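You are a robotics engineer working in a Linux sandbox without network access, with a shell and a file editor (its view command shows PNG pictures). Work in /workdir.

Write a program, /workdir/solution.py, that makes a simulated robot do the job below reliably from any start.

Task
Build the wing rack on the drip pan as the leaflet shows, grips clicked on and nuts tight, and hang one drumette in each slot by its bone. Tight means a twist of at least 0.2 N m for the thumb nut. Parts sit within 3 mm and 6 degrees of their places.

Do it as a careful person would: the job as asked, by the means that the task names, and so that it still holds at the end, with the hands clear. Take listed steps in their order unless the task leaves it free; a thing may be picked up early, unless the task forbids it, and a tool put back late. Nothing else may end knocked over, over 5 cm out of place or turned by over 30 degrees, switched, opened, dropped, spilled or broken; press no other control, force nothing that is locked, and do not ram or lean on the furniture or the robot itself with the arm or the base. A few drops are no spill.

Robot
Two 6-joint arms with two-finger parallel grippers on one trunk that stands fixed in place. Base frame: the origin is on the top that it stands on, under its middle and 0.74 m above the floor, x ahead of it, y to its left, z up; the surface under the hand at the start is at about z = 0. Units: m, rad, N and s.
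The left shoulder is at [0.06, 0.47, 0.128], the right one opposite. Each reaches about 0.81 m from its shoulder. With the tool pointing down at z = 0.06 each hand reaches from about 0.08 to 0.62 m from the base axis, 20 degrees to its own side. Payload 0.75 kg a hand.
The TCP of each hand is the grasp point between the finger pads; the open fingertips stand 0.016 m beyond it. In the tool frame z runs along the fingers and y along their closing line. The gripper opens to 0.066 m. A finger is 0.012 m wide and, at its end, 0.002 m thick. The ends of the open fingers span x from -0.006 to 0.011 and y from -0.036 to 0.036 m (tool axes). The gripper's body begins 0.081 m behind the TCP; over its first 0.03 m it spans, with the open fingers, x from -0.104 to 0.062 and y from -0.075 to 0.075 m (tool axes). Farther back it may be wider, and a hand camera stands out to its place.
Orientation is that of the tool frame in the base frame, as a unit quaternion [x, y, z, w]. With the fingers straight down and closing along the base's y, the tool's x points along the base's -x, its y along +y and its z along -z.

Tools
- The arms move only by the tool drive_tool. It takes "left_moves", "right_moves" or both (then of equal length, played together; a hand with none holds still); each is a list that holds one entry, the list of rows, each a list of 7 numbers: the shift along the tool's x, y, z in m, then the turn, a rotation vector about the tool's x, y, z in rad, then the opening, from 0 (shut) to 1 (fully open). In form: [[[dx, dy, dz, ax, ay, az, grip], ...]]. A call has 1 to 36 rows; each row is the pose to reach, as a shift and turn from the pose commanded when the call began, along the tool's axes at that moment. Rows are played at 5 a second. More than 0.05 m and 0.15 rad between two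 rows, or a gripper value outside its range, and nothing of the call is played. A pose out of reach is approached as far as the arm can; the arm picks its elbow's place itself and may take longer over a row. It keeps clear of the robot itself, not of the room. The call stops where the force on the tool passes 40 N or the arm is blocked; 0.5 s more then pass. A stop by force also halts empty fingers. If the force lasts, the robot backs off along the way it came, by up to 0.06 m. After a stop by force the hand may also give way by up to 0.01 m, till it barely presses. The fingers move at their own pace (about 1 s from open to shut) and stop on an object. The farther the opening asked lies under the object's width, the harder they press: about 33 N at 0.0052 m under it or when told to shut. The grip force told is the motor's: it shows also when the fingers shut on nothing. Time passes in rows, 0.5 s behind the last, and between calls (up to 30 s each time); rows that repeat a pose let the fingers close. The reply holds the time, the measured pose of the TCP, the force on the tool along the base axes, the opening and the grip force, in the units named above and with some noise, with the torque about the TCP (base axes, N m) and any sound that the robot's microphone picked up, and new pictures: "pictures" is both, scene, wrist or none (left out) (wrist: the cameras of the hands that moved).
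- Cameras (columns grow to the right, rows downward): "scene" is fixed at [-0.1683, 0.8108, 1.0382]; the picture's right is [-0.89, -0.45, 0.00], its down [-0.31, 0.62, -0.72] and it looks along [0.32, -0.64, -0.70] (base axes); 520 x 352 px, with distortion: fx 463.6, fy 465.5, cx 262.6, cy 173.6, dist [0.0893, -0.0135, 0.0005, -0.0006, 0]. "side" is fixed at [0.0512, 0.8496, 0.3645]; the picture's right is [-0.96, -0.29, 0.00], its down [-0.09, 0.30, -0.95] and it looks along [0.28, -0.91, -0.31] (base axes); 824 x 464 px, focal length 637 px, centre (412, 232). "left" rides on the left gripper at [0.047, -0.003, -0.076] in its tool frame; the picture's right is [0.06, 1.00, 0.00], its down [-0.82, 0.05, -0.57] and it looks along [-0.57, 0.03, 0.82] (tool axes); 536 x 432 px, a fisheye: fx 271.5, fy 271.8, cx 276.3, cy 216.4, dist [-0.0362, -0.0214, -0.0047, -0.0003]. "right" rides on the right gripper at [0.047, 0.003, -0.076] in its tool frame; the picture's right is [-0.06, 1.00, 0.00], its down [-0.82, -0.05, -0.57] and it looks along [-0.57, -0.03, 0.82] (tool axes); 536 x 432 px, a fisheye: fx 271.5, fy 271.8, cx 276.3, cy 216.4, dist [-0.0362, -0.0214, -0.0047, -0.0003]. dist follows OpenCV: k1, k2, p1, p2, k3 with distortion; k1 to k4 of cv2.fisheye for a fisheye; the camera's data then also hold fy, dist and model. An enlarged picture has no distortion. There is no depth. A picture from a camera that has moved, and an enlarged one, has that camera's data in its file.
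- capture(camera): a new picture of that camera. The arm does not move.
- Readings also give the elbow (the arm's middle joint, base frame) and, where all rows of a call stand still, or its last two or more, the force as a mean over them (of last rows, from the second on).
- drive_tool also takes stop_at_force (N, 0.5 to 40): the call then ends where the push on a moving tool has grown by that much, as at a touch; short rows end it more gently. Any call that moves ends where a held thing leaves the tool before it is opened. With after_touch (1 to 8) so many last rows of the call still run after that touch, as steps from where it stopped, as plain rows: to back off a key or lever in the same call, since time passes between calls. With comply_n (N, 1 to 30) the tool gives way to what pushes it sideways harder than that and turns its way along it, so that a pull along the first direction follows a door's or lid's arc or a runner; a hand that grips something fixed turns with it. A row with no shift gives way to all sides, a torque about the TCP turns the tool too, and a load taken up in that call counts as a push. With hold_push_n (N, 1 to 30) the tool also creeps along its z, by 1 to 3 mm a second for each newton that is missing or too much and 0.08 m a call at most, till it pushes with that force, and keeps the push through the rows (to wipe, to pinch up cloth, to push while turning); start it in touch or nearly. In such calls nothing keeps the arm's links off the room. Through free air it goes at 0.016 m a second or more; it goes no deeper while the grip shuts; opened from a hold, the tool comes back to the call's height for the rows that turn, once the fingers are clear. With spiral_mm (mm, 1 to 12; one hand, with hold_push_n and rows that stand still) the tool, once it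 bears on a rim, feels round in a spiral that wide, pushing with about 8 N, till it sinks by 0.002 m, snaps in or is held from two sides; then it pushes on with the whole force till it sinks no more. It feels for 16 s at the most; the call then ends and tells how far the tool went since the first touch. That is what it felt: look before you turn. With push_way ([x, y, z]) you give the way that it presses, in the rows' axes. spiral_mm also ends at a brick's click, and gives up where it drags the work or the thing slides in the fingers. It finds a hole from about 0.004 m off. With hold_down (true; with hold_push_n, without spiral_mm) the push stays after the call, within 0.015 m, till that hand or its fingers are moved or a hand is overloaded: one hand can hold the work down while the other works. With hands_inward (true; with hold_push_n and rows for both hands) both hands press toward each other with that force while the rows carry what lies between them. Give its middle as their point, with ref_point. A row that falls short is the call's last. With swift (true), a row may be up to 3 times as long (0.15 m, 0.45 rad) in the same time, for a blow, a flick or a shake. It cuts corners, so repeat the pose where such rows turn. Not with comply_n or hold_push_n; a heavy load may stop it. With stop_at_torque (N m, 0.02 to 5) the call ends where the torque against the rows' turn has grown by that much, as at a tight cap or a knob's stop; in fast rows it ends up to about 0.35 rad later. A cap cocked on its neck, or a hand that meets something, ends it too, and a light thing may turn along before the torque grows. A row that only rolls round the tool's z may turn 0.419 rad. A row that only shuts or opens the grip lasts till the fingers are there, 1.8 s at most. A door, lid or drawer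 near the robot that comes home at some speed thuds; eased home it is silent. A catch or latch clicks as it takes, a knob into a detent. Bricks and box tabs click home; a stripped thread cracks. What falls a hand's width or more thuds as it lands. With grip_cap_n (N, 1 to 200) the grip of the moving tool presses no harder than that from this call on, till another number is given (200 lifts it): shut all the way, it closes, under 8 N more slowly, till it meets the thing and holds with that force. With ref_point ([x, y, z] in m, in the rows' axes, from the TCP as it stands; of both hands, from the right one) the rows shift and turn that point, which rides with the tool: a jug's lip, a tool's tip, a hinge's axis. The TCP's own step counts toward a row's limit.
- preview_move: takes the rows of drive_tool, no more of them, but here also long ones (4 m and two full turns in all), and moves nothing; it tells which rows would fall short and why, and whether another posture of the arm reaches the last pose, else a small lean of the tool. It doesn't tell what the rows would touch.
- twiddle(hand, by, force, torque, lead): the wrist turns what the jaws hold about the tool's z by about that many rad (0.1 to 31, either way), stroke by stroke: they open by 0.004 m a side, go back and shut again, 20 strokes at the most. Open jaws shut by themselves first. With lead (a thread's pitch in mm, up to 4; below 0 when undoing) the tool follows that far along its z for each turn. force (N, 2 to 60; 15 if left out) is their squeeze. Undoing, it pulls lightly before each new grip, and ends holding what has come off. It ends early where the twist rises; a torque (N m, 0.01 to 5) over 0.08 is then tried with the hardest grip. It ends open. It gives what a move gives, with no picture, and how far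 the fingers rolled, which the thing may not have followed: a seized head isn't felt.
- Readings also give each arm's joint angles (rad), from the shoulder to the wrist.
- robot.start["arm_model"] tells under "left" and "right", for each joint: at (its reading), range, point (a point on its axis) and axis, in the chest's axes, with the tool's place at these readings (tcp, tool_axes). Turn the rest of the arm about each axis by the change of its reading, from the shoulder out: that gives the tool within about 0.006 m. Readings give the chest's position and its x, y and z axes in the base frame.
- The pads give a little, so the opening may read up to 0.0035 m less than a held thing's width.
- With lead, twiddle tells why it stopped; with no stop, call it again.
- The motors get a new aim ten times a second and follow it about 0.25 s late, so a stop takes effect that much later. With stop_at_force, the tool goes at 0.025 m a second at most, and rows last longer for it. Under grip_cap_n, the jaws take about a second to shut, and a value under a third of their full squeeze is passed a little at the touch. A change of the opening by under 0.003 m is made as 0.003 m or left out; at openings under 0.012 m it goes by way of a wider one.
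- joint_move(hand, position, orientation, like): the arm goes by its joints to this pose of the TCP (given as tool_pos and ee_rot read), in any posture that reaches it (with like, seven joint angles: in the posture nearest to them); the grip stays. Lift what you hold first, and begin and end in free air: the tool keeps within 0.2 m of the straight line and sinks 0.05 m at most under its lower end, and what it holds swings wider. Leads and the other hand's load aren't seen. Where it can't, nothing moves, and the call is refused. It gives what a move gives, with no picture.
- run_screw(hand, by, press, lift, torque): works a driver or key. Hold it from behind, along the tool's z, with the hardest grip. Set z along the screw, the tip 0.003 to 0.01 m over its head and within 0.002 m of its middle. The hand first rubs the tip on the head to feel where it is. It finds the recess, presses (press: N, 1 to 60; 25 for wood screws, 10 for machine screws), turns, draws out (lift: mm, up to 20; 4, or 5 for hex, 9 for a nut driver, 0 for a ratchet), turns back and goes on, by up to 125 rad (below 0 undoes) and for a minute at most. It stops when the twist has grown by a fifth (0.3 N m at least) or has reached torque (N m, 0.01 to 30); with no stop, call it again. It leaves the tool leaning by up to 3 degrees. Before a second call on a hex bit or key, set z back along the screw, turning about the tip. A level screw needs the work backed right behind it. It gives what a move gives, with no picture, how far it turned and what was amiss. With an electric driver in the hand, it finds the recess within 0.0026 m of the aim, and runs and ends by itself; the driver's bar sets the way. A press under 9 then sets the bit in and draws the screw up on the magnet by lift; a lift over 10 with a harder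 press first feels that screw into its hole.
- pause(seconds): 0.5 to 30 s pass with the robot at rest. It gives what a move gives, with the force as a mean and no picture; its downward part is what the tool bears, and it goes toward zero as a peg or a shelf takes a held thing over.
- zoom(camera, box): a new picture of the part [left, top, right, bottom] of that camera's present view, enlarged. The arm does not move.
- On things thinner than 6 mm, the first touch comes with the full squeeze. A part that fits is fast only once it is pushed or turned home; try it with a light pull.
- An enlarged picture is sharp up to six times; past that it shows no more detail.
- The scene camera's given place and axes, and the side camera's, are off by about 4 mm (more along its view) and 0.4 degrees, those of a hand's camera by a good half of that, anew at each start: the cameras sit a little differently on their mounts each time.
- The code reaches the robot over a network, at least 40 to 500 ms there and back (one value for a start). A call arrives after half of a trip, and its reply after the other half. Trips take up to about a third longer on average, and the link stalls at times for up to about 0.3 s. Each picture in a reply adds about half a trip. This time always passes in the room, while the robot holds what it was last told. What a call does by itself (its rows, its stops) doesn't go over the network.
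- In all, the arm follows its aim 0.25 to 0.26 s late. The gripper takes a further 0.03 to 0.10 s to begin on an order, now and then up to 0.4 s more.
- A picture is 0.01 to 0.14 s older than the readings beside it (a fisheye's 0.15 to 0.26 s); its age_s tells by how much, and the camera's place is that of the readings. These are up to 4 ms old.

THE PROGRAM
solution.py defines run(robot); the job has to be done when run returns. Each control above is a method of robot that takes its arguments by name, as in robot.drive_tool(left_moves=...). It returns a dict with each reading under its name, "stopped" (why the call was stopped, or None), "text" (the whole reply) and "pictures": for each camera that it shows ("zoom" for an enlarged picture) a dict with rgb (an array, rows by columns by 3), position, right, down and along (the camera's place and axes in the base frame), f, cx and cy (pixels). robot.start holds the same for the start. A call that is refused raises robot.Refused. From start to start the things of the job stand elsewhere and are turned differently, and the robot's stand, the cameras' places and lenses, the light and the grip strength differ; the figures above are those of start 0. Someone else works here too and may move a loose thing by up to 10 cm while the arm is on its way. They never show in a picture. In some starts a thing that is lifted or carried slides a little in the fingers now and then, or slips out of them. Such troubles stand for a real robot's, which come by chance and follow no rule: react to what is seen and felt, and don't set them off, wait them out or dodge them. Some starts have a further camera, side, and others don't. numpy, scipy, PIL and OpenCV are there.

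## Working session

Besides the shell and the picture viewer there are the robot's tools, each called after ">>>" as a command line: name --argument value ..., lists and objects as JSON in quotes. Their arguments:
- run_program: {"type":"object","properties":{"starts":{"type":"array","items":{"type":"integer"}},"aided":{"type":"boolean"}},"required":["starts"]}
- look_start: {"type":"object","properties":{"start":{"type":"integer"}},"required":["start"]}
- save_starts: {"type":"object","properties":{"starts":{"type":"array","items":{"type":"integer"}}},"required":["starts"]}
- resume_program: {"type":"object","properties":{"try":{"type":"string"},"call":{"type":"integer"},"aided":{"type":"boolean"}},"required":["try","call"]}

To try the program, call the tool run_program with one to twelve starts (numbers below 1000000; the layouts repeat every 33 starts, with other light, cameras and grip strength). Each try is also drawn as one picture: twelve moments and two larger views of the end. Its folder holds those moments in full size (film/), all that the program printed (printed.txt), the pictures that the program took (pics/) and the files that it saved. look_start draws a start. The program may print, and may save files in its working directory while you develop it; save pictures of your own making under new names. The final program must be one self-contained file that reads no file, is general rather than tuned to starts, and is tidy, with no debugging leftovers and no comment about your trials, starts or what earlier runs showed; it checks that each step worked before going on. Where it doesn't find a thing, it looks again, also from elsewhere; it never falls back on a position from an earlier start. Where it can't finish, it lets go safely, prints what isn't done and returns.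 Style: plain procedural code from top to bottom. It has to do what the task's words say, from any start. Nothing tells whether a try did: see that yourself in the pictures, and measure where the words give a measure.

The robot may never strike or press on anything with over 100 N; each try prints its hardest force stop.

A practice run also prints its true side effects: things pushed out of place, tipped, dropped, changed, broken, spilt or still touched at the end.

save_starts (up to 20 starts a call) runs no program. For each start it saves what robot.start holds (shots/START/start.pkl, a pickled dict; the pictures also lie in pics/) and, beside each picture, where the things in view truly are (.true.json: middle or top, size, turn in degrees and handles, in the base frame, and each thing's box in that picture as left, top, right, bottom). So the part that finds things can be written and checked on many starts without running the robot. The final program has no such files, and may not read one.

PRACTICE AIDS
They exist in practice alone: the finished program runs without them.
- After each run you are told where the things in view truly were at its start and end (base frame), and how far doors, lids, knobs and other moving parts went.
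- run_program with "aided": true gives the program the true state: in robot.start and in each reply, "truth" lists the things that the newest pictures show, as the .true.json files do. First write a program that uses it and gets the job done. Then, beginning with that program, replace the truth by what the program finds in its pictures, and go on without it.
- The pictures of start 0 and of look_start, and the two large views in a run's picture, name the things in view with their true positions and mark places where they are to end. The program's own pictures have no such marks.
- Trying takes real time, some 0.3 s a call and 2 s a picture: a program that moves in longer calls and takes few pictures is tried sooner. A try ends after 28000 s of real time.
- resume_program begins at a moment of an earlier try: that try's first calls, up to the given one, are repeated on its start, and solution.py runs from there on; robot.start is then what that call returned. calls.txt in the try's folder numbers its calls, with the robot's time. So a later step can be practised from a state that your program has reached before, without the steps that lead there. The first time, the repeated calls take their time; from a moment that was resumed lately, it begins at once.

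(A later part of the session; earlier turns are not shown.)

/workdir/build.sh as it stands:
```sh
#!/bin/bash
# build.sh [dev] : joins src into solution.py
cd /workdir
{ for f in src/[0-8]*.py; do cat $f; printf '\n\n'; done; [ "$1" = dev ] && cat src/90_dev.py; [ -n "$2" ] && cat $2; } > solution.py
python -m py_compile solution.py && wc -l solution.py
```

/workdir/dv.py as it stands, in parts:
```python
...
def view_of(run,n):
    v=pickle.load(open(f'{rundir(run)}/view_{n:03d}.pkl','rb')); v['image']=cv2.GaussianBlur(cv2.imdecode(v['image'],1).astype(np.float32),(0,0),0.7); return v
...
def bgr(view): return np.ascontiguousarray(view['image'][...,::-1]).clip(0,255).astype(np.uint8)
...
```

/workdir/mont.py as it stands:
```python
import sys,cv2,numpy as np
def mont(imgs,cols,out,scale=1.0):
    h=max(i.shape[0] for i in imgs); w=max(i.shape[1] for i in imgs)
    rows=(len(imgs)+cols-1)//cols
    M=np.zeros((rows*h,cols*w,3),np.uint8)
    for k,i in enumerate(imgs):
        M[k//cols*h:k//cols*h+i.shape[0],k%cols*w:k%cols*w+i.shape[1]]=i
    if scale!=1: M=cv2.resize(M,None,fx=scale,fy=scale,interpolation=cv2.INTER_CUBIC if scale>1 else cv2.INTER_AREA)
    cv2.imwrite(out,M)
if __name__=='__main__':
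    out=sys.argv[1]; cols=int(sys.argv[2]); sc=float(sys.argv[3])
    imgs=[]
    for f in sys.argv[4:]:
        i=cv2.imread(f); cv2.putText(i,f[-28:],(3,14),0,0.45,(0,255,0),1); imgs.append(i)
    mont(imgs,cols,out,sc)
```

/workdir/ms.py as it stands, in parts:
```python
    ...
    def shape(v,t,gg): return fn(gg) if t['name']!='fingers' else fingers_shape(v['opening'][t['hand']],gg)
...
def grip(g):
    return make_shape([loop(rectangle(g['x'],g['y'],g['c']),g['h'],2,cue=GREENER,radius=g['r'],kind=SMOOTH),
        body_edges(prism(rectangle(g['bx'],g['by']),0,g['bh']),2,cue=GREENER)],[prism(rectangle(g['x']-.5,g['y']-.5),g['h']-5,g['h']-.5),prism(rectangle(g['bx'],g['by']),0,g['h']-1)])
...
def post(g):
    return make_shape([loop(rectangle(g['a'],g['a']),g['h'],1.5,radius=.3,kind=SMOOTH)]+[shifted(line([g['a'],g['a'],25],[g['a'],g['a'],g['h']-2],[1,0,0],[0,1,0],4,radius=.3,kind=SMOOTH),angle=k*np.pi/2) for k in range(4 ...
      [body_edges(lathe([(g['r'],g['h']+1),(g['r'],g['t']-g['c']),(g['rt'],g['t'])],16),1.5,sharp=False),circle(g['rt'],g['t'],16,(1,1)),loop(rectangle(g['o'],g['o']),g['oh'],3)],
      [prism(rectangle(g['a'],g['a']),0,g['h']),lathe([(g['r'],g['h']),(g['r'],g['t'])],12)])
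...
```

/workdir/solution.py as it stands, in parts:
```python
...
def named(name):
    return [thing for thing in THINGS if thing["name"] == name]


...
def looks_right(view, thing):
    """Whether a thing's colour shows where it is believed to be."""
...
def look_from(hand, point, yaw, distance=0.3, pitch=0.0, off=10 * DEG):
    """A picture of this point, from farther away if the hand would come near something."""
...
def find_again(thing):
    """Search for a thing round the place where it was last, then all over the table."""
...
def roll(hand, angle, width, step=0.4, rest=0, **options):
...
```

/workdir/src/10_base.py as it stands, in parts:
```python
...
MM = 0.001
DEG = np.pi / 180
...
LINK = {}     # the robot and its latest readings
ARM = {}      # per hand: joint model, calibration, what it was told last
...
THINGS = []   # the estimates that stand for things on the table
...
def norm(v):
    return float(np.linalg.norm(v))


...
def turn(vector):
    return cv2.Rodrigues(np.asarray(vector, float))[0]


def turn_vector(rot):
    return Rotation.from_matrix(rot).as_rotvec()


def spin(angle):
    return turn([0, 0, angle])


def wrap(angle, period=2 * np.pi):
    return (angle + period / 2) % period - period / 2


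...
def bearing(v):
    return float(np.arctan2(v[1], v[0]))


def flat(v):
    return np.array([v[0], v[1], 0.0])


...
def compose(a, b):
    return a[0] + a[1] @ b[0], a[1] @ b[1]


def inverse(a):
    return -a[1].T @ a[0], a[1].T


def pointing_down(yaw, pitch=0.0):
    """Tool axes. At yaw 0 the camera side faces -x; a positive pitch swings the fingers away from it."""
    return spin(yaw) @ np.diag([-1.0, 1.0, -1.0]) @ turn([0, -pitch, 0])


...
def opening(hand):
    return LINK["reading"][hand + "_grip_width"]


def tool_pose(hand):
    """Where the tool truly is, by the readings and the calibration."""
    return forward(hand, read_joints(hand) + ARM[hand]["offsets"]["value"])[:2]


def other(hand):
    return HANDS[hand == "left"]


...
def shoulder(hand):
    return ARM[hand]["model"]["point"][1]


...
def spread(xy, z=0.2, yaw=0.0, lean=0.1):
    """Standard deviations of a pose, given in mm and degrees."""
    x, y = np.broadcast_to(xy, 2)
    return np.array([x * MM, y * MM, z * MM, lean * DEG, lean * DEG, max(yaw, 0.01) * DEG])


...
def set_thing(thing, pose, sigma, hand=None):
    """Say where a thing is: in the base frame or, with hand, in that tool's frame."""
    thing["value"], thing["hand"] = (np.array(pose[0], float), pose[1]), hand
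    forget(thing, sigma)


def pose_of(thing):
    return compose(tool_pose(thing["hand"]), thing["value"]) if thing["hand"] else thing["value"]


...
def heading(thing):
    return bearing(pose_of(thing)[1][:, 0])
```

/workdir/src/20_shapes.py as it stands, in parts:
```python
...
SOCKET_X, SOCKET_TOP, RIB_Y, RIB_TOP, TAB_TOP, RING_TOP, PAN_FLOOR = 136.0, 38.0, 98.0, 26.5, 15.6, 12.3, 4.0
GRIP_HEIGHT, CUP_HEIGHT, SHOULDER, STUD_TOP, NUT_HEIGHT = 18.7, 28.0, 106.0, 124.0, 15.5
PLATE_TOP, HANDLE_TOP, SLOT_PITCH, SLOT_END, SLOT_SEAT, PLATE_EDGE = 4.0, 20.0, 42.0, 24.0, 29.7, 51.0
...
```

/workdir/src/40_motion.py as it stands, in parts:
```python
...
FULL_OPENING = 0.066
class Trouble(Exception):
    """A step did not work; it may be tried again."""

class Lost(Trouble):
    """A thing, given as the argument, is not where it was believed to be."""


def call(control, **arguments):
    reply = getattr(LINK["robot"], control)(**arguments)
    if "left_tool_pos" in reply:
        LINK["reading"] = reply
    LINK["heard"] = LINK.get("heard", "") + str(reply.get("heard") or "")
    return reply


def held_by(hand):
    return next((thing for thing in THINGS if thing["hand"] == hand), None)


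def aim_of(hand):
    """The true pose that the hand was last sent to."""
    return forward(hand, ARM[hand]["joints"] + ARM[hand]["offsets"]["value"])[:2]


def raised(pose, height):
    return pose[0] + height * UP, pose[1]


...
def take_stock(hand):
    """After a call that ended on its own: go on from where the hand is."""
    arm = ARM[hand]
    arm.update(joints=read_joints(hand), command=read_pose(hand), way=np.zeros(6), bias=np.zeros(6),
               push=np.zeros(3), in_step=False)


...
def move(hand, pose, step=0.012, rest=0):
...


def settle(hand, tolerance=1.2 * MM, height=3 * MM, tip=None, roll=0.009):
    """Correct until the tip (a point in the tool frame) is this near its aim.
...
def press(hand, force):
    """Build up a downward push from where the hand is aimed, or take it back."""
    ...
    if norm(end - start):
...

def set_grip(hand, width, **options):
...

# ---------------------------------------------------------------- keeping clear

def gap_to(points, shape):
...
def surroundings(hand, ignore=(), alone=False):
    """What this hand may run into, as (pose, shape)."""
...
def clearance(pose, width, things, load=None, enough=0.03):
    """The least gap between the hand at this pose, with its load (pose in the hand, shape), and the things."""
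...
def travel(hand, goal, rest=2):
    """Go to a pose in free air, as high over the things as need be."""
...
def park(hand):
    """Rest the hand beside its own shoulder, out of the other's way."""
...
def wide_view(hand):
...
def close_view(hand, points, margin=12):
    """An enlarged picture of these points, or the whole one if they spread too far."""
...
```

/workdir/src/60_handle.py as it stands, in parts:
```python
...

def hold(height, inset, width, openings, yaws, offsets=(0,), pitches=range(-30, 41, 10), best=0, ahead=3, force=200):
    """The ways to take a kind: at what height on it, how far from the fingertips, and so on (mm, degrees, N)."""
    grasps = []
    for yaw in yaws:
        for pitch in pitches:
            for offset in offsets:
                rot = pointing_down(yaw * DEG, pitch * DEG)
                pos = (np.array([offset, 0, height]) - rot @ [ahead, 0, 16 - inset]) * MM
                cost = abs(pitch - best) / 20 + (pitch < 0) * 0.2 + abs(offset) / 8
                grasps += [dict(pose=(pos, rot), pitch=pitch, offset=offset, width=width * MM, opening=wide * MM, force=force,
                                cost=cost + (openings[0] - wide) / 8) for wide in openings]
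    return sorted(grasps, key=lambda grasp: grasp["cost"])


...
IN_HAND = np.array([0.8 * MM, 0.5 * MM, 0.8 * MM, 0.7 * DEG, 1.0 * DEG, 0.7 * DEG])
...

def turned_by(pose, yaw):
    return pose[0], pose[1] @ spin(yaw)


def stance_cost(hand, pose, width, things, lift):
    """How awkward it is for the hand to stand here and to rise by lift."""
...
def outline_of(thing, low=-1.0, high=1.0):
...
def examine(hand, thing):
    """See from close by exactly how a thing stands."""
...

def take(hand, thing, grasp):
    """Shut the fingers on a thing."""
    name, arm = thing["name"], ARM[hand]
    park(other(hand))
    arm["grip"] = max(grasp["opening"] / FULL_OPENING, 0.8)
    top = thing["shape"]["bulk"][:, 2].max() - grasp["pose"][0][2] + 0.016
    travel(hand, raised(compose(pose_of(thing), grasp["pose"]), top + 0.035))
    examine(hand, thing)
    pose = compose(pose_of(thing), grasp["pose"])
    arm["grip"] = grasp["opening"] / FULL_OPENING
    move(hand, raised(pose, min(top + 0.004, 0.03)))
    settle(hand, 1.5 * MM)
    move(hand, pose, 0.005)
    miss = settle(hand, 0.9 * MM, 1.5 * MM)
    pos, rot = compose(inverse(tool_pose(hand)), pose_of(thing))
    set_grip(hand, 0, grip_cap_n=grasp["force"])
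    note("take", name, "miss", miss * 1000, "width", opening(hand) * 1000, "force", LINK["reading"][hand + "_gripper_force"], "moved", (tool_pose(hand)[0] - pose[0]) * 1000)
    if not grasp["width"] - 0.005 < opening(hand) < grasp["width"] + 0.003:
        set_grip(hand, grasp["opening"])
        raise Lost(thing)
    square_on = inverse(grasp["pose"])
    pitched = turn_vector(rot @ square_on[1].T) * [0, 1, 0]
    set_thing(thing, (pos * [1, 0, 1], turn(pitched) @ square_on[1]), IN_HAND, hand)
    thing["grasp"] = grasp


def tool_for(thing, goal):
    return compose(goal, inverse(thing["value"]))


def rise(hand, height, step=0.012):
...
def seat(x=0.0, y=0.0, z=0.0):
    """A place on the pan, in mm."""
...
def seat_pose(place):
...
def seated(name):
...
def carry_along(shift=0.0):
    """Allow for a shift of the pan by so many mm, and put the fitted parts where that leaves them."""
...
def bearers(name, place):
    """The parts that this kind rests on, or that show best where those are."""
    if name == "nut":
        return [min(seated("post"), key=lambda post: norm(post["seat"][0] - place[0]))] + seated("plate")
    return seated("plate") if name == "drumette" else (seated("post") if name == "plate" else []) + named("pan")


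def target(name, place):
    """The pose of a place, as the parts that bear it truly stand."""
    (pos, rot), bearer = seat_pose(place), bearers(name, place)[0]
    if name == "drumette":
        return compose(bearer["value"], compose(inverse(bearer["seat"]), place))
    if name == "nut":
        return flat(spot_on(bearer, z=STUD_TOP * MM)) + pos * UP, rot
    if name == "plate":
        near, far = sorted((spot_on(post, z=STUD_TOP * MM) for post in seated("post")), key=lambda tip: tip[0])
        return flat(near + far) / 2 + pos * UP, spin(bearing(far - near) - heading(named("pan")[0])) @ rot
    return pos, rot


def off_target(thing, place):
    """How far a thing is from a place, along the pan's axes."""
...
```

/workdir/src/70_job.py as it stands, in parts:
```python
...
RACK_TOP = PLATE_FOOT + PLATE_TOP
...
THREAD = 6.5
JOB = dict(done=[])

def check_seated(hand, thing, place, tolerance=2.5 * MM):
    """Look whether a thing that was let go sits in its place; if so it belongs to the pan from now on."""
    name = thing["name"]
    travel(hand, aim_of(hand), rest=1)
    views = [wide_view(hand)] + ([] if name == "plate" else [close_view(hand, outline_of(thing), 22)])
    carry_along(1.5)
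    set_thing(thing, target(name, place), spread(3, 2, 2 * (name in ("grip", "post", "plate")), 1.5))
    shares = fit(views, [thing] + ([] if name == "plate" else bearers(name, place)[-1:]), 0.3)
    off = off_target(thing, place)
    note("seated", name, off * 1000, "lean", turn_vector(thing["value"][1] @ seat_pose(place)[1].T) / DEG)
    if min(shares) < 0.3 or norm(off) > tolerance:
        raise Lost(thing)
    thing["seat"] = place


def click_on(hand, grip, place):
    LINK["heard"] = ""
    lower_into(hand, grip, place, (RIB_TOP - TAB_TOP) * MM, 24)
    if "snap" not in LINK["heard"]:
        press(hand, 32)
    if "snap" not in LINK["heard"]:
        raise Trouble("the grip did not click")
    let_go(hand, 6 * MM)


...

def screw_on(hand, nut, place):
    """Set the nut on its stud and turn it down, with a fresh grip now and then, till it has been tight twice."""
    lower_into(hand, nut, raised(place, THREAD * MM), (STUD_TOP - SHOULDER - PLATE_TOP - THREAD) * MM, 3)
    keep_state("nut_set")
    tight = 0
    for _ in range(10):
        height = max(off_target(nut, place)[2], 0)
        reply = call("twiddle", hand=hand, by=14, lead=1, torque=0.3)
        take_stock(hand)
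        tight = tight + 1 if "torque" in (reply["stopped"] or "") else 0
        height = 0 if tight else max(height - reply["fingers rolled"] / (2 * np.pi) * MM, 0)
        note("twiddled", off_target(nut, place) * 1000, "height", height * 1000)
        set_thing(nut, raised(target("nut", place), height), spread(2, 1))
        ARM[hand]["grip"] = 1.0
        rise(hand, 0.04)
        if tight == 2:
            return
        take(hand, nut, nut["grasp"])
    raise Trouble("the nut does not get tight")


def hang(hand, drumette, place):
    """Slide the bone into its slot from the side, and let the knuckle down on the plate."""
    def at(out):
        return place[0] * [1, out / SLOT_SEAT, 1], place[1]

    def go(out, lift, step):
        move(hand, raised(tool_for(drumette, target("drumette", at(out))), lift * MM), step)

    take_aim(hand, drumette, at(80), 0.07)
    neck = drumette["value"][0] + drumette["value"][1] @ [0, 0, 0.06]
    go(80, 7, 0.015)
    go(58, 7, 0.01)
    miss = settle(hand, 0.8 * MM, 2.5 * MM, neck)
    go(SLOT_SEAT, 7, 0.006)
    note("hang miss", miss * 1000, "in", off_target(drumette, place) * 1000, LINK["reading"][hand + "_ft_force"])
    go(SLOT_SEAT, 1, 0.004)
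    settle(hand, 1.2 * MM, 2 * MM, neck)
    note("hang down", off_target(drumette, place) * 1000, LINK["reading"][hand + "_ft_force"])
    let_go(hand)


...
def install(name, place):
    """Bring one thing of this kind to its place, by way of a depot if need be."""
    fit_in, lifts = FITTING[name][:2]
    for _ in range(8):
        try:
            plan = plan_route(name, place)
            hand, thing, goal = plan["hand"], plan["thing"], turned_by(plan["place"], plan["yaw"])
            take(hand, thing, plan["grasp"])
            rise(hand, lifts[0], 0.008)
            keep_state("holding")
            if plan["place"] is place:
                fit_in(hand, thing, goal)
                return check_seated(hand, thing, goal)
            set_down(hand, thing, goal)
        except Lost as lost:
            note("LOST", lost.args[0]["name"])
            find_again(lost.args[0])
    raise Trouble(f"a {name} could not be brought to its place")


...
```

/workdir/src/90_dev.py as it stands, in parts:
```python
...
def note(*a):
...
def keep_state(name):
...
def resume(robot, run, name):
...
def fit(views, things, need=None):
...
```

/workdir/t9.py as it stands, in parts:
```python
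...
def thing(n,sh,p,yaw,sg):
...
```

```bash
cd /workdir && cut -c1-220 runs/024_start0/log.txt
```

```text
 372  600.2 [[-305.4 -181.5    3.5 -305.4 -183.3 -305.4]
 [ 305.4  122.2  310.7  305.4  219.9  305.4]]
 373  602.3 roll 1.40 q7 2.786 want 2.793 [-1.  -0.7 -0.6] [-0.01, 0.01, 0.06] [1.3, -0.9, 6.3] 25.50 10.90
 374  605.2 roll -2.80 q7 0.010 want -0.007 [-1.1 -2.  -7.2] [-0.03, -0.01, -0.02] [0.8, -1.4, -0.6] 38.50 0.00
 376  610.0 roll 2.80 q7 2.782 want 2.793 [-1.6 -0.7 -7.6] [0.07, -0.02, 0.06] [0.7, 1.1, 0.3] 25.90 9.20
 377  612.5 roll -2.80 q7 0.012 want -0.007 [-1.2 -1.6 -7.1] [0.06, 0.02, -0.01] [-0.1, -0.3, -0.5] 37.70 0.10
 379  617.5 roll 2.80 q7 2.789 want 2.793 [-2.2 -0.8 -7.5] [0.04, 0.12, 0.07] [0.3, 1.7, 0.0] 25.20 9.80
 380  620.0 roll -2.80 q7 0.007 want -0.007 [-2.  -2.1 -7.4] [0.0, 0.01, -0.04] [-0.6, -0.1, -0.9] 38.10 0.00
 382  624.5 roll 2.80 q7 2.786 want 2.793 [-1.8  0.3 -7.6] [-0.05, 0.02, 0.04] [-0.3, 1.8, 0.2] 25.20 8.80
 383  626.9 roll -2.80 q7 0.012 want -0.007 [-1.6 -0.8 -7.7] [0.05, 0.02, -0.02] [-0.5, 0.9, -0.6] 38.10 0.00
 385  632.9 roll 2.80 q7 2.784 want 2.793 [-1.8 -0.3 -8.1] [0.01, -0.01, 0.02] [1.3, 2.6, 0.4] 25.90 9.20
 386  635.4 roll -2.80 q7 0.010 want -0.007 [-2.1 -1.9 -8.2] [-0.07, -0.03, 0.04] [-0.2, 1.5, -0.2] 37.70 0.00
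 388  640.5 roll 2.80 q7 2.784 want 2.793 [-2.2 -0.6 -8.4] [0.03, -0.02, 0.05] [-0.3, 1.3, 0.1] 25.20 10.00
 389  642.9 roll -2.80 q7 0.016 want -0.007 [-1.8 -1.5 -8.6] [0.01, 0.06, -0.05] [-0.1, 0.6, -0.7] 38.10 0.10
 391  647.4 roll 2.80 q7 2.782 want 2.793 [-2.  -0.2 -8.4] [0.02, 0.01, 0.05] [0.6, 1.4, 0.2] 25.20 9.40
 392  649.8 roll -2.80 q7 0.010 want -0.007 [-2.2 -1.6 -8.4] [0.07, -0.03, -0.01] [-0.8, -1.7, -0.5] 38.10 0.10
 394  654.6 roll 2.80 q7 2.787 want 2.793 [-2.1 -0.1 -8.8] [0.02, 0.01, 0.07] [0.4, 1.8, 1.0] 25.90 8.70
 395  657.1 roll -2.80 q7 0.014 want -0.007 [-2.1 -2.1 -8.8] [-0.05, 0.05, -0.05] [0.1, 1.1, 0.4] 37.70 0.10
 397  661.5 roll 2.80 q7 2.786 want 2.793 [-1.4 -0.1 -8.9] [0.07, -0.05, 0.1] [0.3, 2.3, -0.4] 25.50 8.50
 398  664.0 roll -2.80 q7 0.005 want -0.007 [-1.9 -1.9 -9.1] [0.05, 0.0, -0.03] [-0.7, -1.7, -0.6] 38.50 0.10
 400  668.9 roll 2.80 q7 2.782 want 2.793 [-1.9 -0.1 -9.3] [-0.04, 0.02, 0.05] [0.1, 3.2, 0.4] 25.20 9.50
 401  671.3 roll -2.80 q7 0.012 want -0.007 [-1.9 -1.6 -9.5] [0.05, -0.05, -0.05] [-0.6, -1.3, 0.6] 38.10 0.10
 403  676.0 roll 2.80 q7 2.786 want 2.793 [-2.2 -0.5 -9.3] [0.14, -0.02, 0.02] [0.6, 0.6, 0.0] 25.50 9.00
 404  678.4 roll -2.80 q7 0.012 want -0.007 [-2.5 -0.7 -9.3] [0.03, -0.02, -0.02] [0.2, -1.5, 0.0] 38.50 0.10
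 406  684.1 roll 2.80 q7 2.787 want 2.793 [-1.3 -0.7 -9.9] [0.04, 0.04, 0.08] [1.0, 1.3, -0.2] 25.50 9.70
 407  686.5 roll -2.80 q7 0.010 want -0.007 [ -1.2  -1.  -10. ] [0.04, 0.0, 0.0] [-0.2, -1.0, -0.3] 37.70 0.00
 409  690.9 roll 2.80 q7 2.789 want 2.793 [ -1.4  -0.5 -10.3] [0.05, 0.02, 0.08] [0.3, 2.0, -0.9] 25.20 7.80
 410  693.3 roll -2.80 q7 0.014 want -0.007 [ -1.3  -1.1 -10.4] [-0.06, 0.03, -0.01] [1.2, -0.2, 1.1] 38.10 0.10
 412  698.2 roll 2.80 q7 2.789 want 2.793 [ -1.5  -0.1 -10.6] [-0.01, 0.09, 0.09] [0.4, 1.8, 0.7] 25.20 9.10
 413  700.7 roll -2.80 q7 0.009 want -0.007 [ -2.5  -1.3 -10.8] [0.01, -0.03, -0.03] [-0.4, -0.1, -0.1] 38.50 0.00
 415  706.4   * drive_tool stopped in row 7 (right hand): the held thing left the tool; the commanded pose is now the measured one stopped in row 7 (right hand): the held thing left the tool; the commanded pose is now th
 415  706.4 roll 2.80 q7 2.306 want 2.305 [-11.7   2.5 -10.7] [0.01, 0.0, 0.0] [0.0, 0.9, 0.2] 0.00 12.50
 421  714.1 either nut [11.2 10.7]
 421  714.1 fit 002_1 nut 0.11 d[0. 0. 0.] r[0. 0. 0.] REJECTED
 421  714.1 Traceback (most recent call last):
  File "solution.py", line 1881, in run
    _run(robot)
    ~~~~^^^^^^^
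  File "solution.py", line 1919, in _run
    take(hand, nut, nut["grasp"])
    ~~~~^^^^^^^^^^^^^^^^^^^^^^^^^
  File "solution.py", line 1395, in take
    examine(hand, thing)
    ~~~~~~~^^^^^^^^^^^^^
  File "solution.py", line 1385, in examine
    raise Lost(thing)
<run_path>.Lost: {'name': 'nut', 'shape': {'edges': array([[ 0.,  0.,  0., ...,  0.,  0.,  0.],
       [ 0.,  0.,  0., ...,  0.,  0.,  0.],
       [ 0.,  0.,  0., ...,  0.,  0.,  0.],
       ...,
       [ 0., -0.,  0., ...,  0.,  2.,  1.],
       [ 0., -0.,  0., ...,  0.,  2.,  1.],
       [ 0., -0.,  0., ...,  0.,  2.,  1.]], shape=(116, 18)), 'solids': [array([[-1. , -0.2, -0. , -0. ],
       [-1. ,  0.2,  0. , -0. ],
       [-0.8, -0.6, -0. , -0. ],
       [-0.8,  0.6,  0. , -0. ],
       [-0.8, -0.2, -0.6, -0. ],
       [-0.8,  0.2, -0.6, -0. ],
       [-0.7, -0.4, -0.6, -0. ],
       [-0.7,  0.4, -0.6, -0. ],
       [-0.6, -0.8,  0. , -0. ],
       [-0.6,  0.8, -0. , -0. ],
       [-0.4, -0.7, -0.6, -0. ],
       [-0.4,  0.7, -0.6, -0. ],
       [-0.2, -1. , -0. , -0. ],
       [-0.2,  1. ,  0. , -0. ],
       [-0.2, -0.8, -0.6, -0. ],
       [-0.2,  0.8, -0.6, -0. ],
       [ 0. ,  0. , -1. , -0. ],
       [-0. ,  0. ,  1. , -0. ],
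       [ 0.2, -0.8, -0.6, -0. ],
       [ 0.2,  0.8, -0.6, -0. ],
       [ 0.2, -1. , -0. , -0. ],
       [ 0.2,  1. , -0. , -0. ],
       [ 0.4, -0.7, -0.6, -0. ],
       [ 0.4,  0.7, -0.6, -0. ],
       [ 0.6, -0.8,  0. , -0. ],
       [ 0.6,  0.8, -0. , -0. ],
       [ 0.7, -0.4, -0.6, -0. ],
       [ 0.7,  0.4, -0.6, -0. ],
       [ 0.8, -0.2, -0.6, -0. ],
       [ 0.8,  0.2, -0.6, -0. ],
       [ 0.8, -0.6,  0. , -0. ],
       [ 0.8,  0.6,  0. , -0. ],
       [ 1. , -0.2,  0. , -0. ],
       [ 1. ,  0.2, -0. , -0. ]])], 'balls': [(array([-0., -0.,  0.]), np.float64(0.016893709447451215))], 'bulk': array([[-0., -0.,  0.],
       [-0., -0.,  0.],
       [-0.,  0.,  0.],
       [-0.,  0.,  0.],
       [-0.,  0.,  0.],
       [-0.,  0.,  0.],
       [-0., -0.,  0.],
       [-0., -0.,  0.],
       [-0., -0.,  0.],
       [-0., -0.,  0.],
       [-0., -0.,  0.],
       [-0.,  0.,  0.],
       [-0.,  0.,  0.],
       [-0.,  0.,  0.],
       [-0.,  0.,  0.],
       [-0.,  0.,  0.],
       [-0.,  0.,  0.],
       [-0., -0.,  0.],
       [-0., -0.,  0.],
       [-0., -0.,  0.],
       [-0., -0.,  0.],
       [-0., -0.,  0.],
       [-0., -0.,  0.],
       [-0.,  0.,  0.],
       [-0.,  0.,  0.],
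       [-0.,  0.,  0.],
       [-0.,  0.,  0.],
       [-0.,  0.,  0.],
       [-0.,  0.,  0.],
       [-0.,  0.,  0.],
       [-0., -0.,  0.],
       [-0., -0.,  0.],
       [-0., -0.,  0.],
       [-0., -0.,  0.],
       [ 0.,  0.,  0.],
       [ 0.,  0.,  0.],
       [ 0.,  0.,  0.],
       [ 0.,  0.,  0.],
       [ 0.,  0.,  0.],
       [ 0., -0.,  0.],
       [ 0., -0.,  0.],
       [ 0., -0.,  0.],
       [ 0., -0.,  0.],
       [ 0., -0.,  0.],
       [ 0., -0.,  0.],
       [ 0.,  0.,  0.],
       [ 0.,  0.,  0.],
       [ 0.,  0.,  0.],
       [ 0.,  0.,  0.],
       [ 0.,  0.,  0.],
       [ 0.,  0.,  0.],
       [ 0.,  0.,  0.],
       [ 0., -0.,  0.],
       [ 0., -0.,  0.],
       [ 0., -0.,  0.],
       [ 0., -0.,  0.],
       [ 0., -0.,  0.],
       [ 0.,  0.,  0.],
       [ 0.,  0.,  0.],
       [ 0.,  0.,  0.],
       [ 0.,  0.,  0.],
       [ 0.,  0.,  0.],
       [ 0.,  0.,  0.],
       [ 0., -0.,  0.],
       [ 0., -0.,  0.],
       [ 0.,  0.,  0.],
       [ 0.,  0.,  0.],
       [ 0.,  0.,  0.],
       [ 0.,  0.,  0.]]), 'size': np.float64(0.02029433418469303)}, 'value': (array([ 0.1, -0. ,  0.1]), array([[ 0.9,  0.5, -0. ],
       [-0.5,  0.9,  0. ],
       [ 0. , -0. ,  1. ]])), 'hand': None, 'seat': None, 'index': array([72, 73, 74, 75, 76, 77]), 'grasp': {'pose': (array([0., 0., 0.]), array([[-0.9, -0.5,  0. ],
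       [-0.5,  0.9,  0. ],
       [ 0. ,  0. , -1. ]])), 'pitch': 0, 'offset': 0, 'width': 0.0262, 'opening': 0.042, 'force': 200, 'cost': 0.0}}

 421  714.1 end real 167.45 cpu 0.99
 421  714.1 state end
```

```bash
cd /workdir && python - <<'E'
s=open('src/40_motion.py').read()
s=s.replace('''class Lost(Trouble):
    """A thing, given as the argument, is not where it was believed to be."""
''','''class Lost(Trouble):
    def __init__(self, thing):
        super().__init__(f"a {thing['name']} is not where it was")
        self.thing = thing
''')
s=s.replace('''# ---------------------------------------------------------------- keeping clear
''','''def roll(hand, angle, width, **options):
    """Set the opening, then roll the tool about its own axis. Tells whether it came all the way."""
    arm = ARM[hand]
    arm["grip"] = width / FULL_OPENING
    rows = [[0, 0, 0, 0, 0, float(part), arm["grip"]] for part in np.linspace(0, angle, int(abs(angle) / 0.41) + 2)]
    stopped = call("drive_tool", **{hand + "_moves": [rows]}, **options)["stopped"]
    arm.update(joints=arm["joints"] + [0, 0, 0, 0, 0, angle], command=turned_by(arm["command"], angle))
    if stopped:
        take_stock(hand)
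    return not stopped


# ---------------------------------------------------------------- keeping clear
''')
open('src/40_motion.py','w').write(s)

s=open('src/60_handle.py').read()
s=s.replace('''def turned_by(pose, yaw):
    return pose[0], pose[1] @ spin(yaw)


''','')
a=s.index('def take(hand'); b=s.index('def tool_for')
s=s[:a]+'''def hover(hand, thing, grasp):
    """Go to where the open fingers stand well over a thing."""
    park(other(hand))
    ARM[hand]["grip"] = max(grasp["opening"] / FULL_OPENING, 0.8)
    pose = compose(pose_of(thing), grasp["pose"])
    travel(hand, raised(pose, outline_of(thing)[:, 2].max() - pose[0][2] + 0.051))


def seize(hand, thing, grasp):
    """Come down on a thing and shut the fingers on it."""
    pose = compose(pose_of(thing), grasp["pose"])
    ARM[hand]["grip"] = grasp["opening"] / FULL_OPENING
    move(hand, raised(pose, min(outline_of(thing)[:, 2].max() - pose[0][2] + 0.02, 0.03)))
    settle(hand, 1.5 * MM)
    move(hand, pose, 0.005)
    miss = settle(hand, 0.9 * MM, 1.5 * MM)
    pos, rot = compose(inverse(tool_pose(hand)), pose_of(thing))
    set_grip(hand, 0, grip_cap_n=200)
    note("take", thing["name"], "miss", miss * 1000, "width", opening(hand) * 1000, "force", LINK["reading"][hand + "_gripper_force"], "moved", (tool_pose(hand)[0] - pose[0]) * 1000)
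    if not grasp["width"] - 0.005 < opening(hand) < grasp["width"] + 0.003:
        set_grip(hand, grasp["opening"])
        raise Lost(thing)
    square_on = inverse(grasp["pose"])
    pitched = turn_vector(rot @ square_on[1].T) * [0, 1, 0]
    set_thing(thing, (pos * [1, 0, 1], turn(pitched) @ square_on[1]), IN_HAND, hand)
    thing["grasp"] = grasp


def take(hand, thing, grasp):
    hover(hand, thing, grasp)
    examine(hand, thing)
    seize(hand, thing, grasp)


'''+s[b:]
s=s.replace(", ahead=3, force=200):",", ahead=3):").replace(", opening=wide * MM, force=force,",", opening=wide * MM,")
s=s.replace('''    if name == "nut":
        return [min(seated("post"), key=lambda post: norm(post["seat"][0] - place[0]))] + seated("plate")
    return seated("plate") if name == "drumette" else (seated("post") if name == "plate" else []) + named("pan")
''','''    if name == "nut" and seated("plate"):
        return [post for post in seated("post") if norm(flat(post["seat"][0] - place[0])) < 0.01] + seated("plate")
    return seated("plate") if name == "drumette" else (seated("post") if name == "plate" else []) + named("pan")
''')
s=s.replace('''    if name == "drumette":
        return compose(bearer["value"], compose(inverse(bearer["seat"]), place))
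    if name == "nut":
''','''    if bearer["name"] == "plate":
        return compose(bearer["value"], compose(inverse(bearer["seat"]), place))
    if name == "nut" and bearer["name"] == "post":
''')
open('src/60_handle.py','w').write(s)

s=open('src/10_base.py').read()
s=s.replace('''def pointing_down(''','''def turned_by(pose, yaw):
    return pose[0], pose[1] @ spin(yaw)


def pointing_down(''')
open('src/10_base.py','w').write(s)

s=open('src/70_job.py').read()
a=s.index('def check_seated'); b=s.index('def click_on')
s=s[:a]+'''def look_at_place(hand, thing, place, shift=1.5):
    """Look for a thing at a place on the pan, from where the hand is and if need be from others. Tells how far off it is."""
    name = thing["name"]
    travel(hand, aim_of(hand), rest=1)
    for swing in (0, 0.9, -0.9):
        middle = target(name, place)[0]
        if swing:
            look_from(hand, middle, bearing(middle - shoulder(hand)) + swing, 0.2, 15 * DEG, 5 * DEG)
        carry_along(shift + 8 * abs(swing))
        support = bearers(name, place)[-1:]
        set_thing(thing, target(name, place), spread(3, 2, 2 * (name in ("grip", "post", "plate")), 1.5))
        views = [wide_view(hand)] + ([] if name == "plate" else [close_view(hand, outline_of(thing), 22 + 2 * shift)])
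        if name != "plate" and (swing or shift > 2) and fit(views[:1], support, 0.3)[0] >= 0.3:
            set_thing(thing, target(name, place), spread(3, 2, 2 * (name in ("grip", "post", "plate")), 1.5))
        if min(fit(views, [thing] + ([] if name == "plate" else support), 0.3)) >= 0.3 and looks_right(views[0], thing):
            note("seated", name, off_target(thing, place) * 1000, "lean", turn_vector(thing["value"][1] @ seat_pose(place)[1].T) / DEG)
            return norm(off_target(thing, place))
    raise Lost(thing)


def check_seated(hand, thing, place, tolerance=3 * MM):
    """Look whether a thing that was let go sits in its place; if so it belongs to the pan from now on."""
    if look_at_place(hand, thing, place, 5 if thing["name"] == "nut" else 1.5) > tolerance:
        raise Lost(thing)
    thing["seat"] = place


'''+s[b:]
a=s.index('def screw_on'); b=s.index('def hang')
s=s[:a]+'''def run_down(hand, angle):
    """Turn what the hand holds by about this angle, in strokes with a light grip."""
    width, things = opening(hand) + 0.013, surroundings(hand, THINGS)
    half = next((half for half in np.arange(1.4, 0.6, -0.1) if abs(ARM[hand]["joints"][5]) + half < 2.95 and all(
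        clearance(turned_by(aim_of(hand), way * half), width, things) > 0.012 for way in (1, -1))), 0.6)
    press(hand, 0)
    roll(hand, half, 0, grip_cap_n=10)
    for _ in range(int((angle - half) / (2 * half))):
        roll(hand, -2 * half, width)
        miss = settle(hand, 1.5 * MM, 2.5 * MM, roll=0.05)
        if not roll(hand, 2 * half, 0, stop_at_torque=0.12):
            break
        note("   stroke", half, miss * 1000, LINK["reading"][hand + "_wrist_torque"], opening(hand) * 1000)
    set_grip(hand, width)


def screw_on(hand, nut, place):
    """Set the nut on its stud, run it down, and with a fresh grip turn it tight."""
    lower_into(hand, nut, raised(place, THREAD * MM), (STUD_TOP - SHOULDER - PLATE_TOP - THREAD) * MM, 3)
    keep_state("nut_set")
    run_down(hand, 30)
    tight = False
    for _ in range(6):
        set_thing(nut, target("nut", place), spread(2, 2))
        ARM[hand]["grip"] = 1.0
        rise(hand, 0.03)
        hover(hand, nut, nut["grasp"])
        if tight:
            return
        look_at_place(hand, nut, raised(place, 1.5 * MM), 5)
        seize(hand, nut, nut["grasp"])
        reply = call("twiddle", hand=hand, by=12, lead=1, torque=0.3)
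        take_stock(hand)
        tight = "torque" in (reply["stopped"] or "")
        note("twiddled", off_target(nut, place) * 1000)
    raise Trouble("the nut does not get tight")


'''+s[b:]
s=s.replace('''            note("LOST", lost.args[0]["name"])
            find_again(lost.args[0])''','''            note("LOST", lost)
            find_again(lost.thing)''')
open('src/70_job.py','w').write(s)
E
cat > x.py <<'E'
def _run(robot):
    resume(robot, "023", "nut_set")
    hand = "right"
    nut = held_by(hand)
    place = turned_by(seat(-SOCKET_X, 0, RACK_TOP), wrap(round((heading(nut) - heading(named("pan")[0])) / (30 * DEG)) * 30 * DEG))
    global lower_into
    saved, lower_into = lower_into, lambda *a: None
    screw_on(hand, nut, place)
    lower_into = saved
    check_seated(hand, nut, place)
    JOB["done"].append("nut 1")
    keep_state("nut_1")
    seize(hand, nut, nut["grasp"])
    for k in range(16):
        arm = ARM[hand]
        rows = [[0, 0, 0, 0, 0, 0.025, 0]] * 6
        reply = call("drive_tool", right_moves=[rows])
        note("step", k, "q7 %.3f" % reply[hand + "_joint angles"][6], tool_pose(hand)[0] * 1000, np.array(reply[hand + "_wrist_torque"]) * 100, reply[hand + "_ft_force"], opening(hand) * 1000, reply[hand + "_gripper_force"])
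        if k % 2 == 0:
            close_view(hand, outline_of(nut), 30)
E
./build.sh dev x.py
```

```text
1957 solution.py
```

>>> resume_program --try "023_start0" --call 372

```text
start 0: the program ran to its end; ended at 789 s after 84 calls; force stops 0; side effects: rack nut0 is still touched; picture: runs/025_start0/film.png
truly, at the start (base frame, m): drip pan middle [0.373, -0.04, 0.019], turned -90.0 degrees; steam cup middle [0.094, -0.151, 0.014], turned -116.0 degrees; rack post middle [0.416, -0.235, 0.07], turned -93.0 degrees; rack post middle [0.504, -0.24, 0.07], turned -93.0 degrees; slotted rack plate middle [0.321, 0.145, 0.03], turned -90.0 degrees; glazed drumette middle [0.192, 0.358, 0.047], turned 104.0 degrees; glazed drumette middle [0.207, 0.298, 0.047], turned 171.0 degrees; glazed drumette middle [0.256, 0.374, 0.047], turned -122.0 degrees; glazed drumette middle [0.272, 0.314, 0.047], turned -55.0 degrees; glazed drumette middle [0.321, 0.391, 0.047], turned 12.0 degrees; glazed drumette middle [0.336, 0.331, 0.047], turned 79.0 degrees; glazed drumette middle [0.285, -0.425, 0.047], turned 144.0 degrees; glazed drumette middle [0.309, -0.482, 0.047], turned -149.0 degrees; glazed drumette middle [0.346, -0.4, 0.047], turned -82.0 degrees; glazed drumette middle [0.371, -0.456, 0.047], turned -15.0 degrees; glazed drumette middle [0.407, -0.373, 0.047], turned 52.0 degrees
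truly, at the end (base frame, m): drip pan middle [0.26, -0.046, 0.019], turned -89.0 degrees; steam cup middle [0.261, -0.047, 0.018], turned -146.0 degrees; rack post middle [0.396, -0.045, 0.066], turned 1.0 degrees; rack post middle [0.124, -0.049, 0.066], turned -1.0 degrees; slotted rack plate middle [0.26, -0.047, 0.121], turned -90.0 degrees; glazed drumette middle [0.192, 0.358, 0.047], turned 104.0 degrees; glazed drumette middle [0.207, 0.298, 0.047], turned 171.0 degrees; glazed drumette middle [0.256, 0.374, 0.047], turned -122.0 degrees; glazed drumette middle [0.272, 0.314, 0.047], turned -55.0 degrees; glazed drumette middle [0.321, 0.391, 0.047], turned 12.0 degrees; glazed drumette middle [0.336, 0.331, 0.047], turned 79.0 degrees; glazed drumette middle [0.285, -0.425, 0.047], turned 144.0 degrees; glazed drumette middle [0.309, -0.482, 0.047], turned -149.0 degrees; glazed drumette middle [0.346, -0.4, 0.047], turned -82.0 degrees; glazed drumette middle [0.371, -0.456, 0.047], turned -15.0 degrees; glazed drumette middle [0.407, -0.373, 0.047], turned 52.0 degrees
```

```bash
cd /workdir && cut -c1-220 runs/025_start0/log.txt | head -90
```

```text
 372  600.2 state nut_set
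 376  610.0    stroke 1.40 [0.8 0.6 2.4] [-0.09, 0.1, 0.05] 25.90
 379  616.7    stroke 1.40 [ 0.2  0.3 -2.4] [0.0, -0.02, 0.07] 25.20
 382  624.6    stroke 1.40 [-0.9  0.2  2.4] [-0.07, 0.1, 0.07] 25.20
 385  632.0    stroke 1.40 [ 0.2  1.3 -1. ] [-0.06, 0.01, 0.08] 25.90
 389  639.5    stroke 1.40 [ 0.6 -0.4  1.6] [-0.07, -0.08, 0.03] 25.50
 393  647.6    stroke 1.40 [-0.3 -0.1  1.4] [-0.12, 0.1, 0.04] 25.20
 396  655.5    stroke 1.40 [-0.4 -0.3  1.2] [-0.13, 0.07, 0.07] 25.50
 403  666.6    stroke 1.40 [-0.4  0.2 -1.4] [-0.06, 0.07, 0.04] 25.50
 407  674.3    stroke 1.40 [-0.2 -0.3  0.2] [-0.09, -0.06, 0.08] 25.20
 412  683.6    stroke 1.40 [-1.1  0.4 -2.3] [-0.04, 0.0, 0.07] 25.20
 418  691.5 fit 001_1 plate 0.55 d[-0.2  0.9  0.6] r[-0.1 -0.2 -0.2] 
 418  691.5 fit 002_2 nut 0.63 d[ 1.1 -0.8  1.5] r[0.2 0.1 0. ] plate 0.55 d[ 0.6  0.1 -0.1] r[-0.  -0.1  0. ] 
 418  691.5 seated nut [ 0.5 -0.8  1.5] lean [ 0.2  0.1 -0. ]
 421  696.4 take nut miss [ 0.7 -0.4  0.6] width 25.20 force 33.20 moved [-0.5  0.6 -1. ]
 422  745.2   * twiddle the twist at the wrist rose to the torque asked for fingers rolled: 9.163 | strokes: 5 | stopped: the twist at the wrist rose to the torque asked for
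 422  745.2 twiddled [ 0.5 -0.8  0.3]
 428  751.6 fit 003_3 plate 0.58 d[-0.3 -1.2  0.3] r[-0.2 -0.3 -0.4] 
 428  751.6 fit 004_4 nut 0.58 d[-0.4 -0.8  1.9] r[-0.1 -0.3  0. ] plate 0.55 d[-0.1  0.   0.1] r[-0.1 -0.  -0. ] 
 428  751.6 seated nut [-0.3 -1.   1.8] lean [-0.1 -0.3  0. ]
 428  751.6 state nut_1
 432  757.5 take nut miss [-0.1 -0.2  0.9] width 24.80 force 32.90 moved [ 0.3 -0.1 -1. ]
 433  759.4 step 0 q7 1.428 [119.3 -49.  134.3] [13.  3. 20.] [0.5, -0.4, 3.5] 24.80 33.40
 435  761.4 step 1 q7 1.445 [119.5 -49.3 134.4] [23.  3. 20.] [0.9, -2.0, 0.2] 24.40 33.30
 436  763.2 step 2 q7 1.466 [119.3 -49.3 134.4] [ 7. -8. 24.] [0.5, -1.1, 2.6] 24.40 33.00
 438  765.2 step 3 q7 1.499 [119.2 -49.5 134.4] [ 4.  6. 20.] [0.1, -0.7, 3.6] 24.40 32.60
 439  767.0 step 4 q7 1.520 [119.1 -49.5 134.4] [  0. -14.  22.] [2.0, 0.2, 3.8] 24.40 33.00
 441  769.2 step 5 q7 1.539 [119.  -49.4 134.4] [ -5. -10.  31.] [0.1, 1.2, 4.9] 24.40 33.60
 442  771.0 step 6 q7 1.571 [119.  -49.4 134.4] [-18.   7.  32.] [0.3, 1.8, 6.2] 24.40 32.80
 444  773.0 step 7 q7 1.593 [119.  -49.4 134.4] [24. -5. 28.] [-0.1, -0.1, 1.4] 24.40 33.20
 445  774.9 step 8 q7 1.613 [118.8 -49.4 134.5] [27. -8. 26.] [0.2, -1.8, -0.1] 24.40 33.40
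 447  776.9 step 9 q7 1.641 [118.8 -49.3 134.5] [ -6. -12.  32.] [1.7, 1.3, 4.0] 24.40 33.10
 448  778.7 step 10 q7 1.665 [118.7 -49.4 134.5] [ -3. -10.  34.] [0.6, 0.7, 4.5] 24.80 32.80
 450  780.7 step 11 q7 1.689 [118.7 -49.4 134.5] [  4. -12.  35.] [0.8, -0.9, 3.1] 24.80 33.30
 451  782.6 step 12 q7 1.712 [118.6 -49.4 134.5] [ -2. -10.  32.] [1.4, 0.2, 3.8] 24.80 33.50
 453  784.6 step 13 q7 1.744 [118.6 -49.4 134.5] [ -2. -19.  27.] [1.2, -0.3, 4.3] 24.80 33.30
 454  786.4 step 14 q7 1.758 [118.5 -49.4 134.5] [  3. -13.  37.] [0.4, 1.4, 2.3] 24.80 32.80
 456  788.4 step 15 q7 1.789 [118.3 -49.4 134.5] [-28.  14.  31.] [-0.1, 1.0, 5.5] 24.80 33.30
 456  788.4 end real 309.85 cpu 1.67
 456  788.4 state end
```

```bash
cd /workdir && cat > t51.py <<'E'
from dv import *
def sq(I):
    s=420/max(I.shape[:2]); I=cv2.resize(I,None,fx=s,fy=s); return (255*(I/255.)**0.6).astype(np.uint8)
mont([sq(bgr(view_of('025',n))) for n in range(4,13)],3,'v/a.png',1)
E
python t51.py
```

```text
(no output)
```

View /workdir/v/a.png

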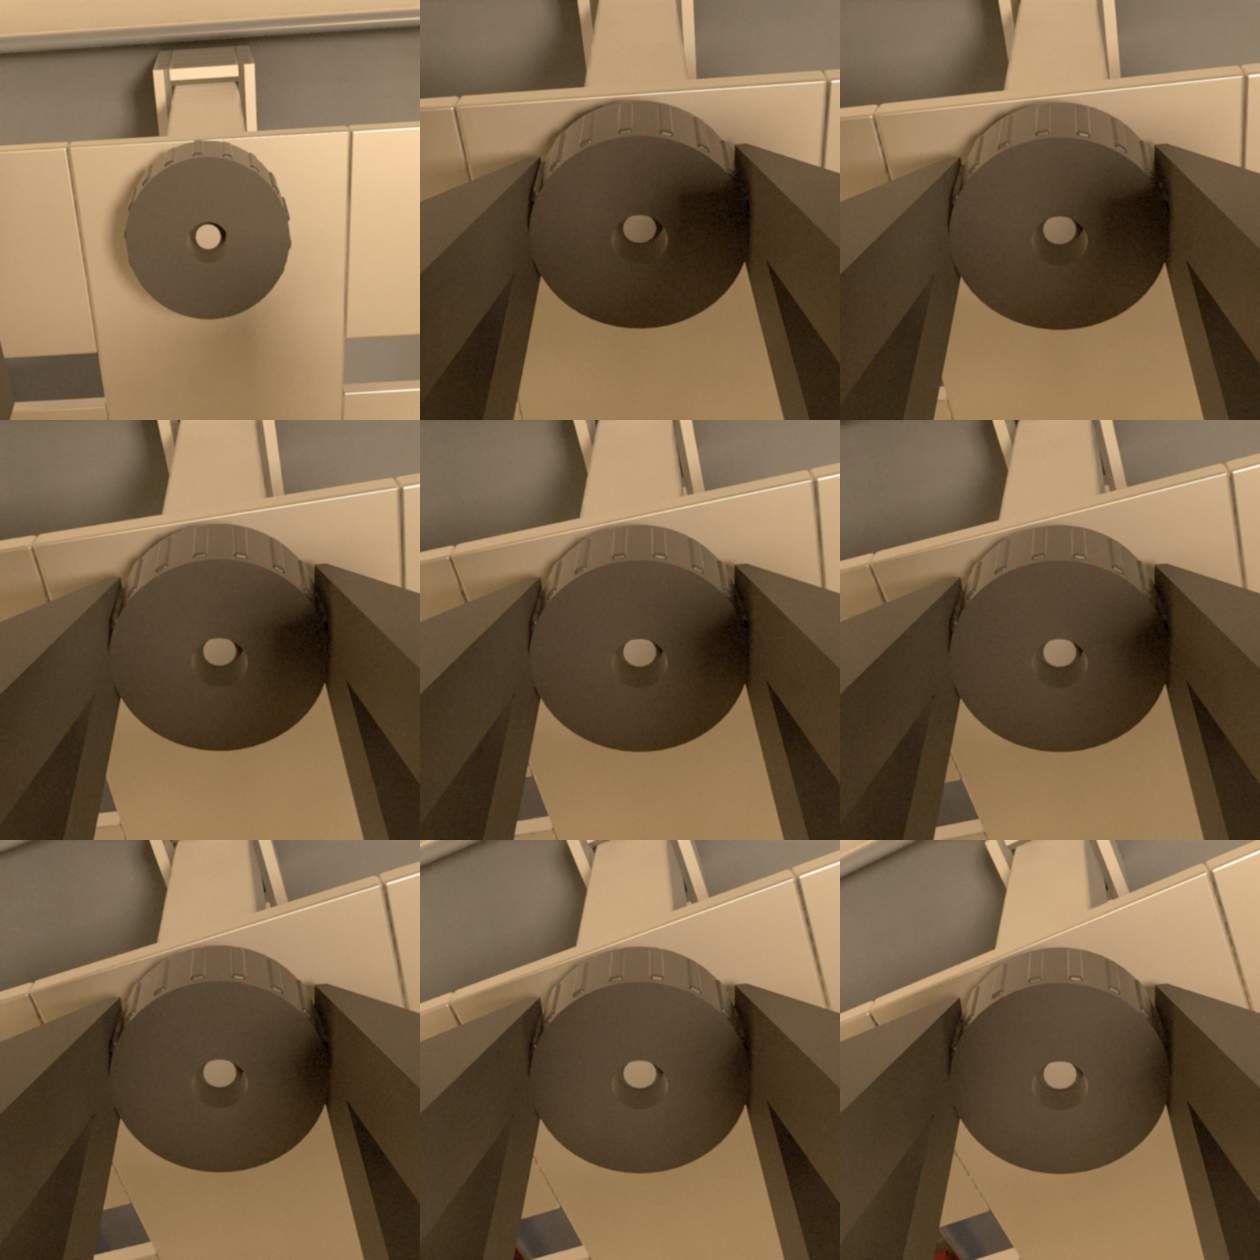

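```bash
cd /workdir && cat > x.py <<'E'
def _run(robot):
    resume(robot, "025", "end")
    hand = "right"
    nut = held_by(hand)
    for k in range(30):
        rows = [[0, 0, 0, 0, 0, 0.04, 0]] * 3
        reply = call("drive_tool", right_moves=[rows])
        ts = [call("pause", seconds=0.5)[hand + "_wrist_torque"][2] for _ in range(3)]
        note("step", k, "q7 %.3f" % reply[hand + "_joint angles"][6], "%.3f" % LINK["reading"][hand + "_joint angles"][6], tool_pose(hand)[0] * 1000, np.array(reply[hand + "_wrist_torque"]) * 100, np.array(ts) * 100, LINK["reading"][hand + "_mean force"], opening(hand) * 1000, reply[hand + "_gripper_force"])
        if k % 3 == 0:
            close_view(hand, outline_of(nut), 40)
E
./build.sh dev x.py
```

```text
1948 solution.py
```

>>> resume_program --try "025_start0" --call 456

```text
start 0: the program ran to its end; ended at 929 s after 130 calls; force stops 0; side effects: rack nut0 is still touched; picture: runs/026_start0/film.png
truly, at the start (base frame, m): drip pan middle [0.373, -0.04, 0.019], turned -90.0 degrees; steam cup middle [0.094, -0.151, 0.014], turned -116.0 degrees; rack post middle [0.416, -0.235, 0.07], turned -93.0 degrees; rack post middle [0.504, -0.24, 0.07], turned -93.0 degrees; slotted rack plate middle [0.321, 0.145, 0.03], turned -90.0 degrees; glazed drumette middle [0.192, 0.358, 0.047], turned 104.0 degrees; glazed drumette middle [0.207, 0.298, 0.047], turned 171.0 degrees; glazed drumette middle [0.256, 0.374, 0.047], turned -122.0 degrees; glazed drumette middle [0.272, 0.314, 0.047], turned -55.0 degrees; glazed drumette middle [0.321, 0.391, 0.047], turned 12.0 degrees; glazed drumette middle [0.336, 0.331, 0.047], turned 79.0 degrees; glazed drumette middle [0.285, -0.425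, 0.047], turned 144.0 degrees; glazed drumette middle [0.309, -0.482, 0.047], turned -149.0 degrees; glazed drumette middle [0.346, -0.4, 0.047], turned -82.0 degrees; glazed drumette middle [0.371, -0.456, 0.047], turned -15.0 degrees; glazed drumette middle [0.407, -0.373, 0.047], turned 52.0 degrees
truly, at the end (base frame, m): drip pan middle [0.26, -0.048, 0.019], turned -89.0 degrees; steam cup middle [0.26, -0.048, 0.018], turned -146.0 degrees; rack post middle [0.395, -0.045, 0.066], turned 1.0 degrees; rack post middle [0.124, -0.051, 0.066], turned -1.0 degrees; slotted rack plate middle [0.26, -0.05, 0.121], turned -89.0 degrees; glazed drumette middle [0.192, 0.358, 0.047], turned 104.0 degrees; glazed drumette middle [0.207, 0.298, 0.047], turned 171.0 degrees; glazed drumette middle [0.256, 0.374, 0.047], turned -122.0 degrees; glazed drumette middle [0.272, 0.314, 0.047], turned -55.0 degrees; glazed drumette middle [0.321, 0.391, 0.047], turned 12.0 degrees; glazed drumette middle [0.336, 0.331, 0.047], turned 79.0 degrees; glazed drumette middle [0.285, -0.425, 0.047], turned 144.0 degrees; glazed drumette middle [0.309, -0.482, 0.047], turned -149.0 degrees; glazed drumette middle [0.346, -0.4, 0.047], turned -82.0 degrees; glazed drumette middle [0.371, -0.456, 0.047], turned -15.0 degrees; glazed drumette middle [0.407, -0.373, 0.047], turned 52.0 degrees
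```

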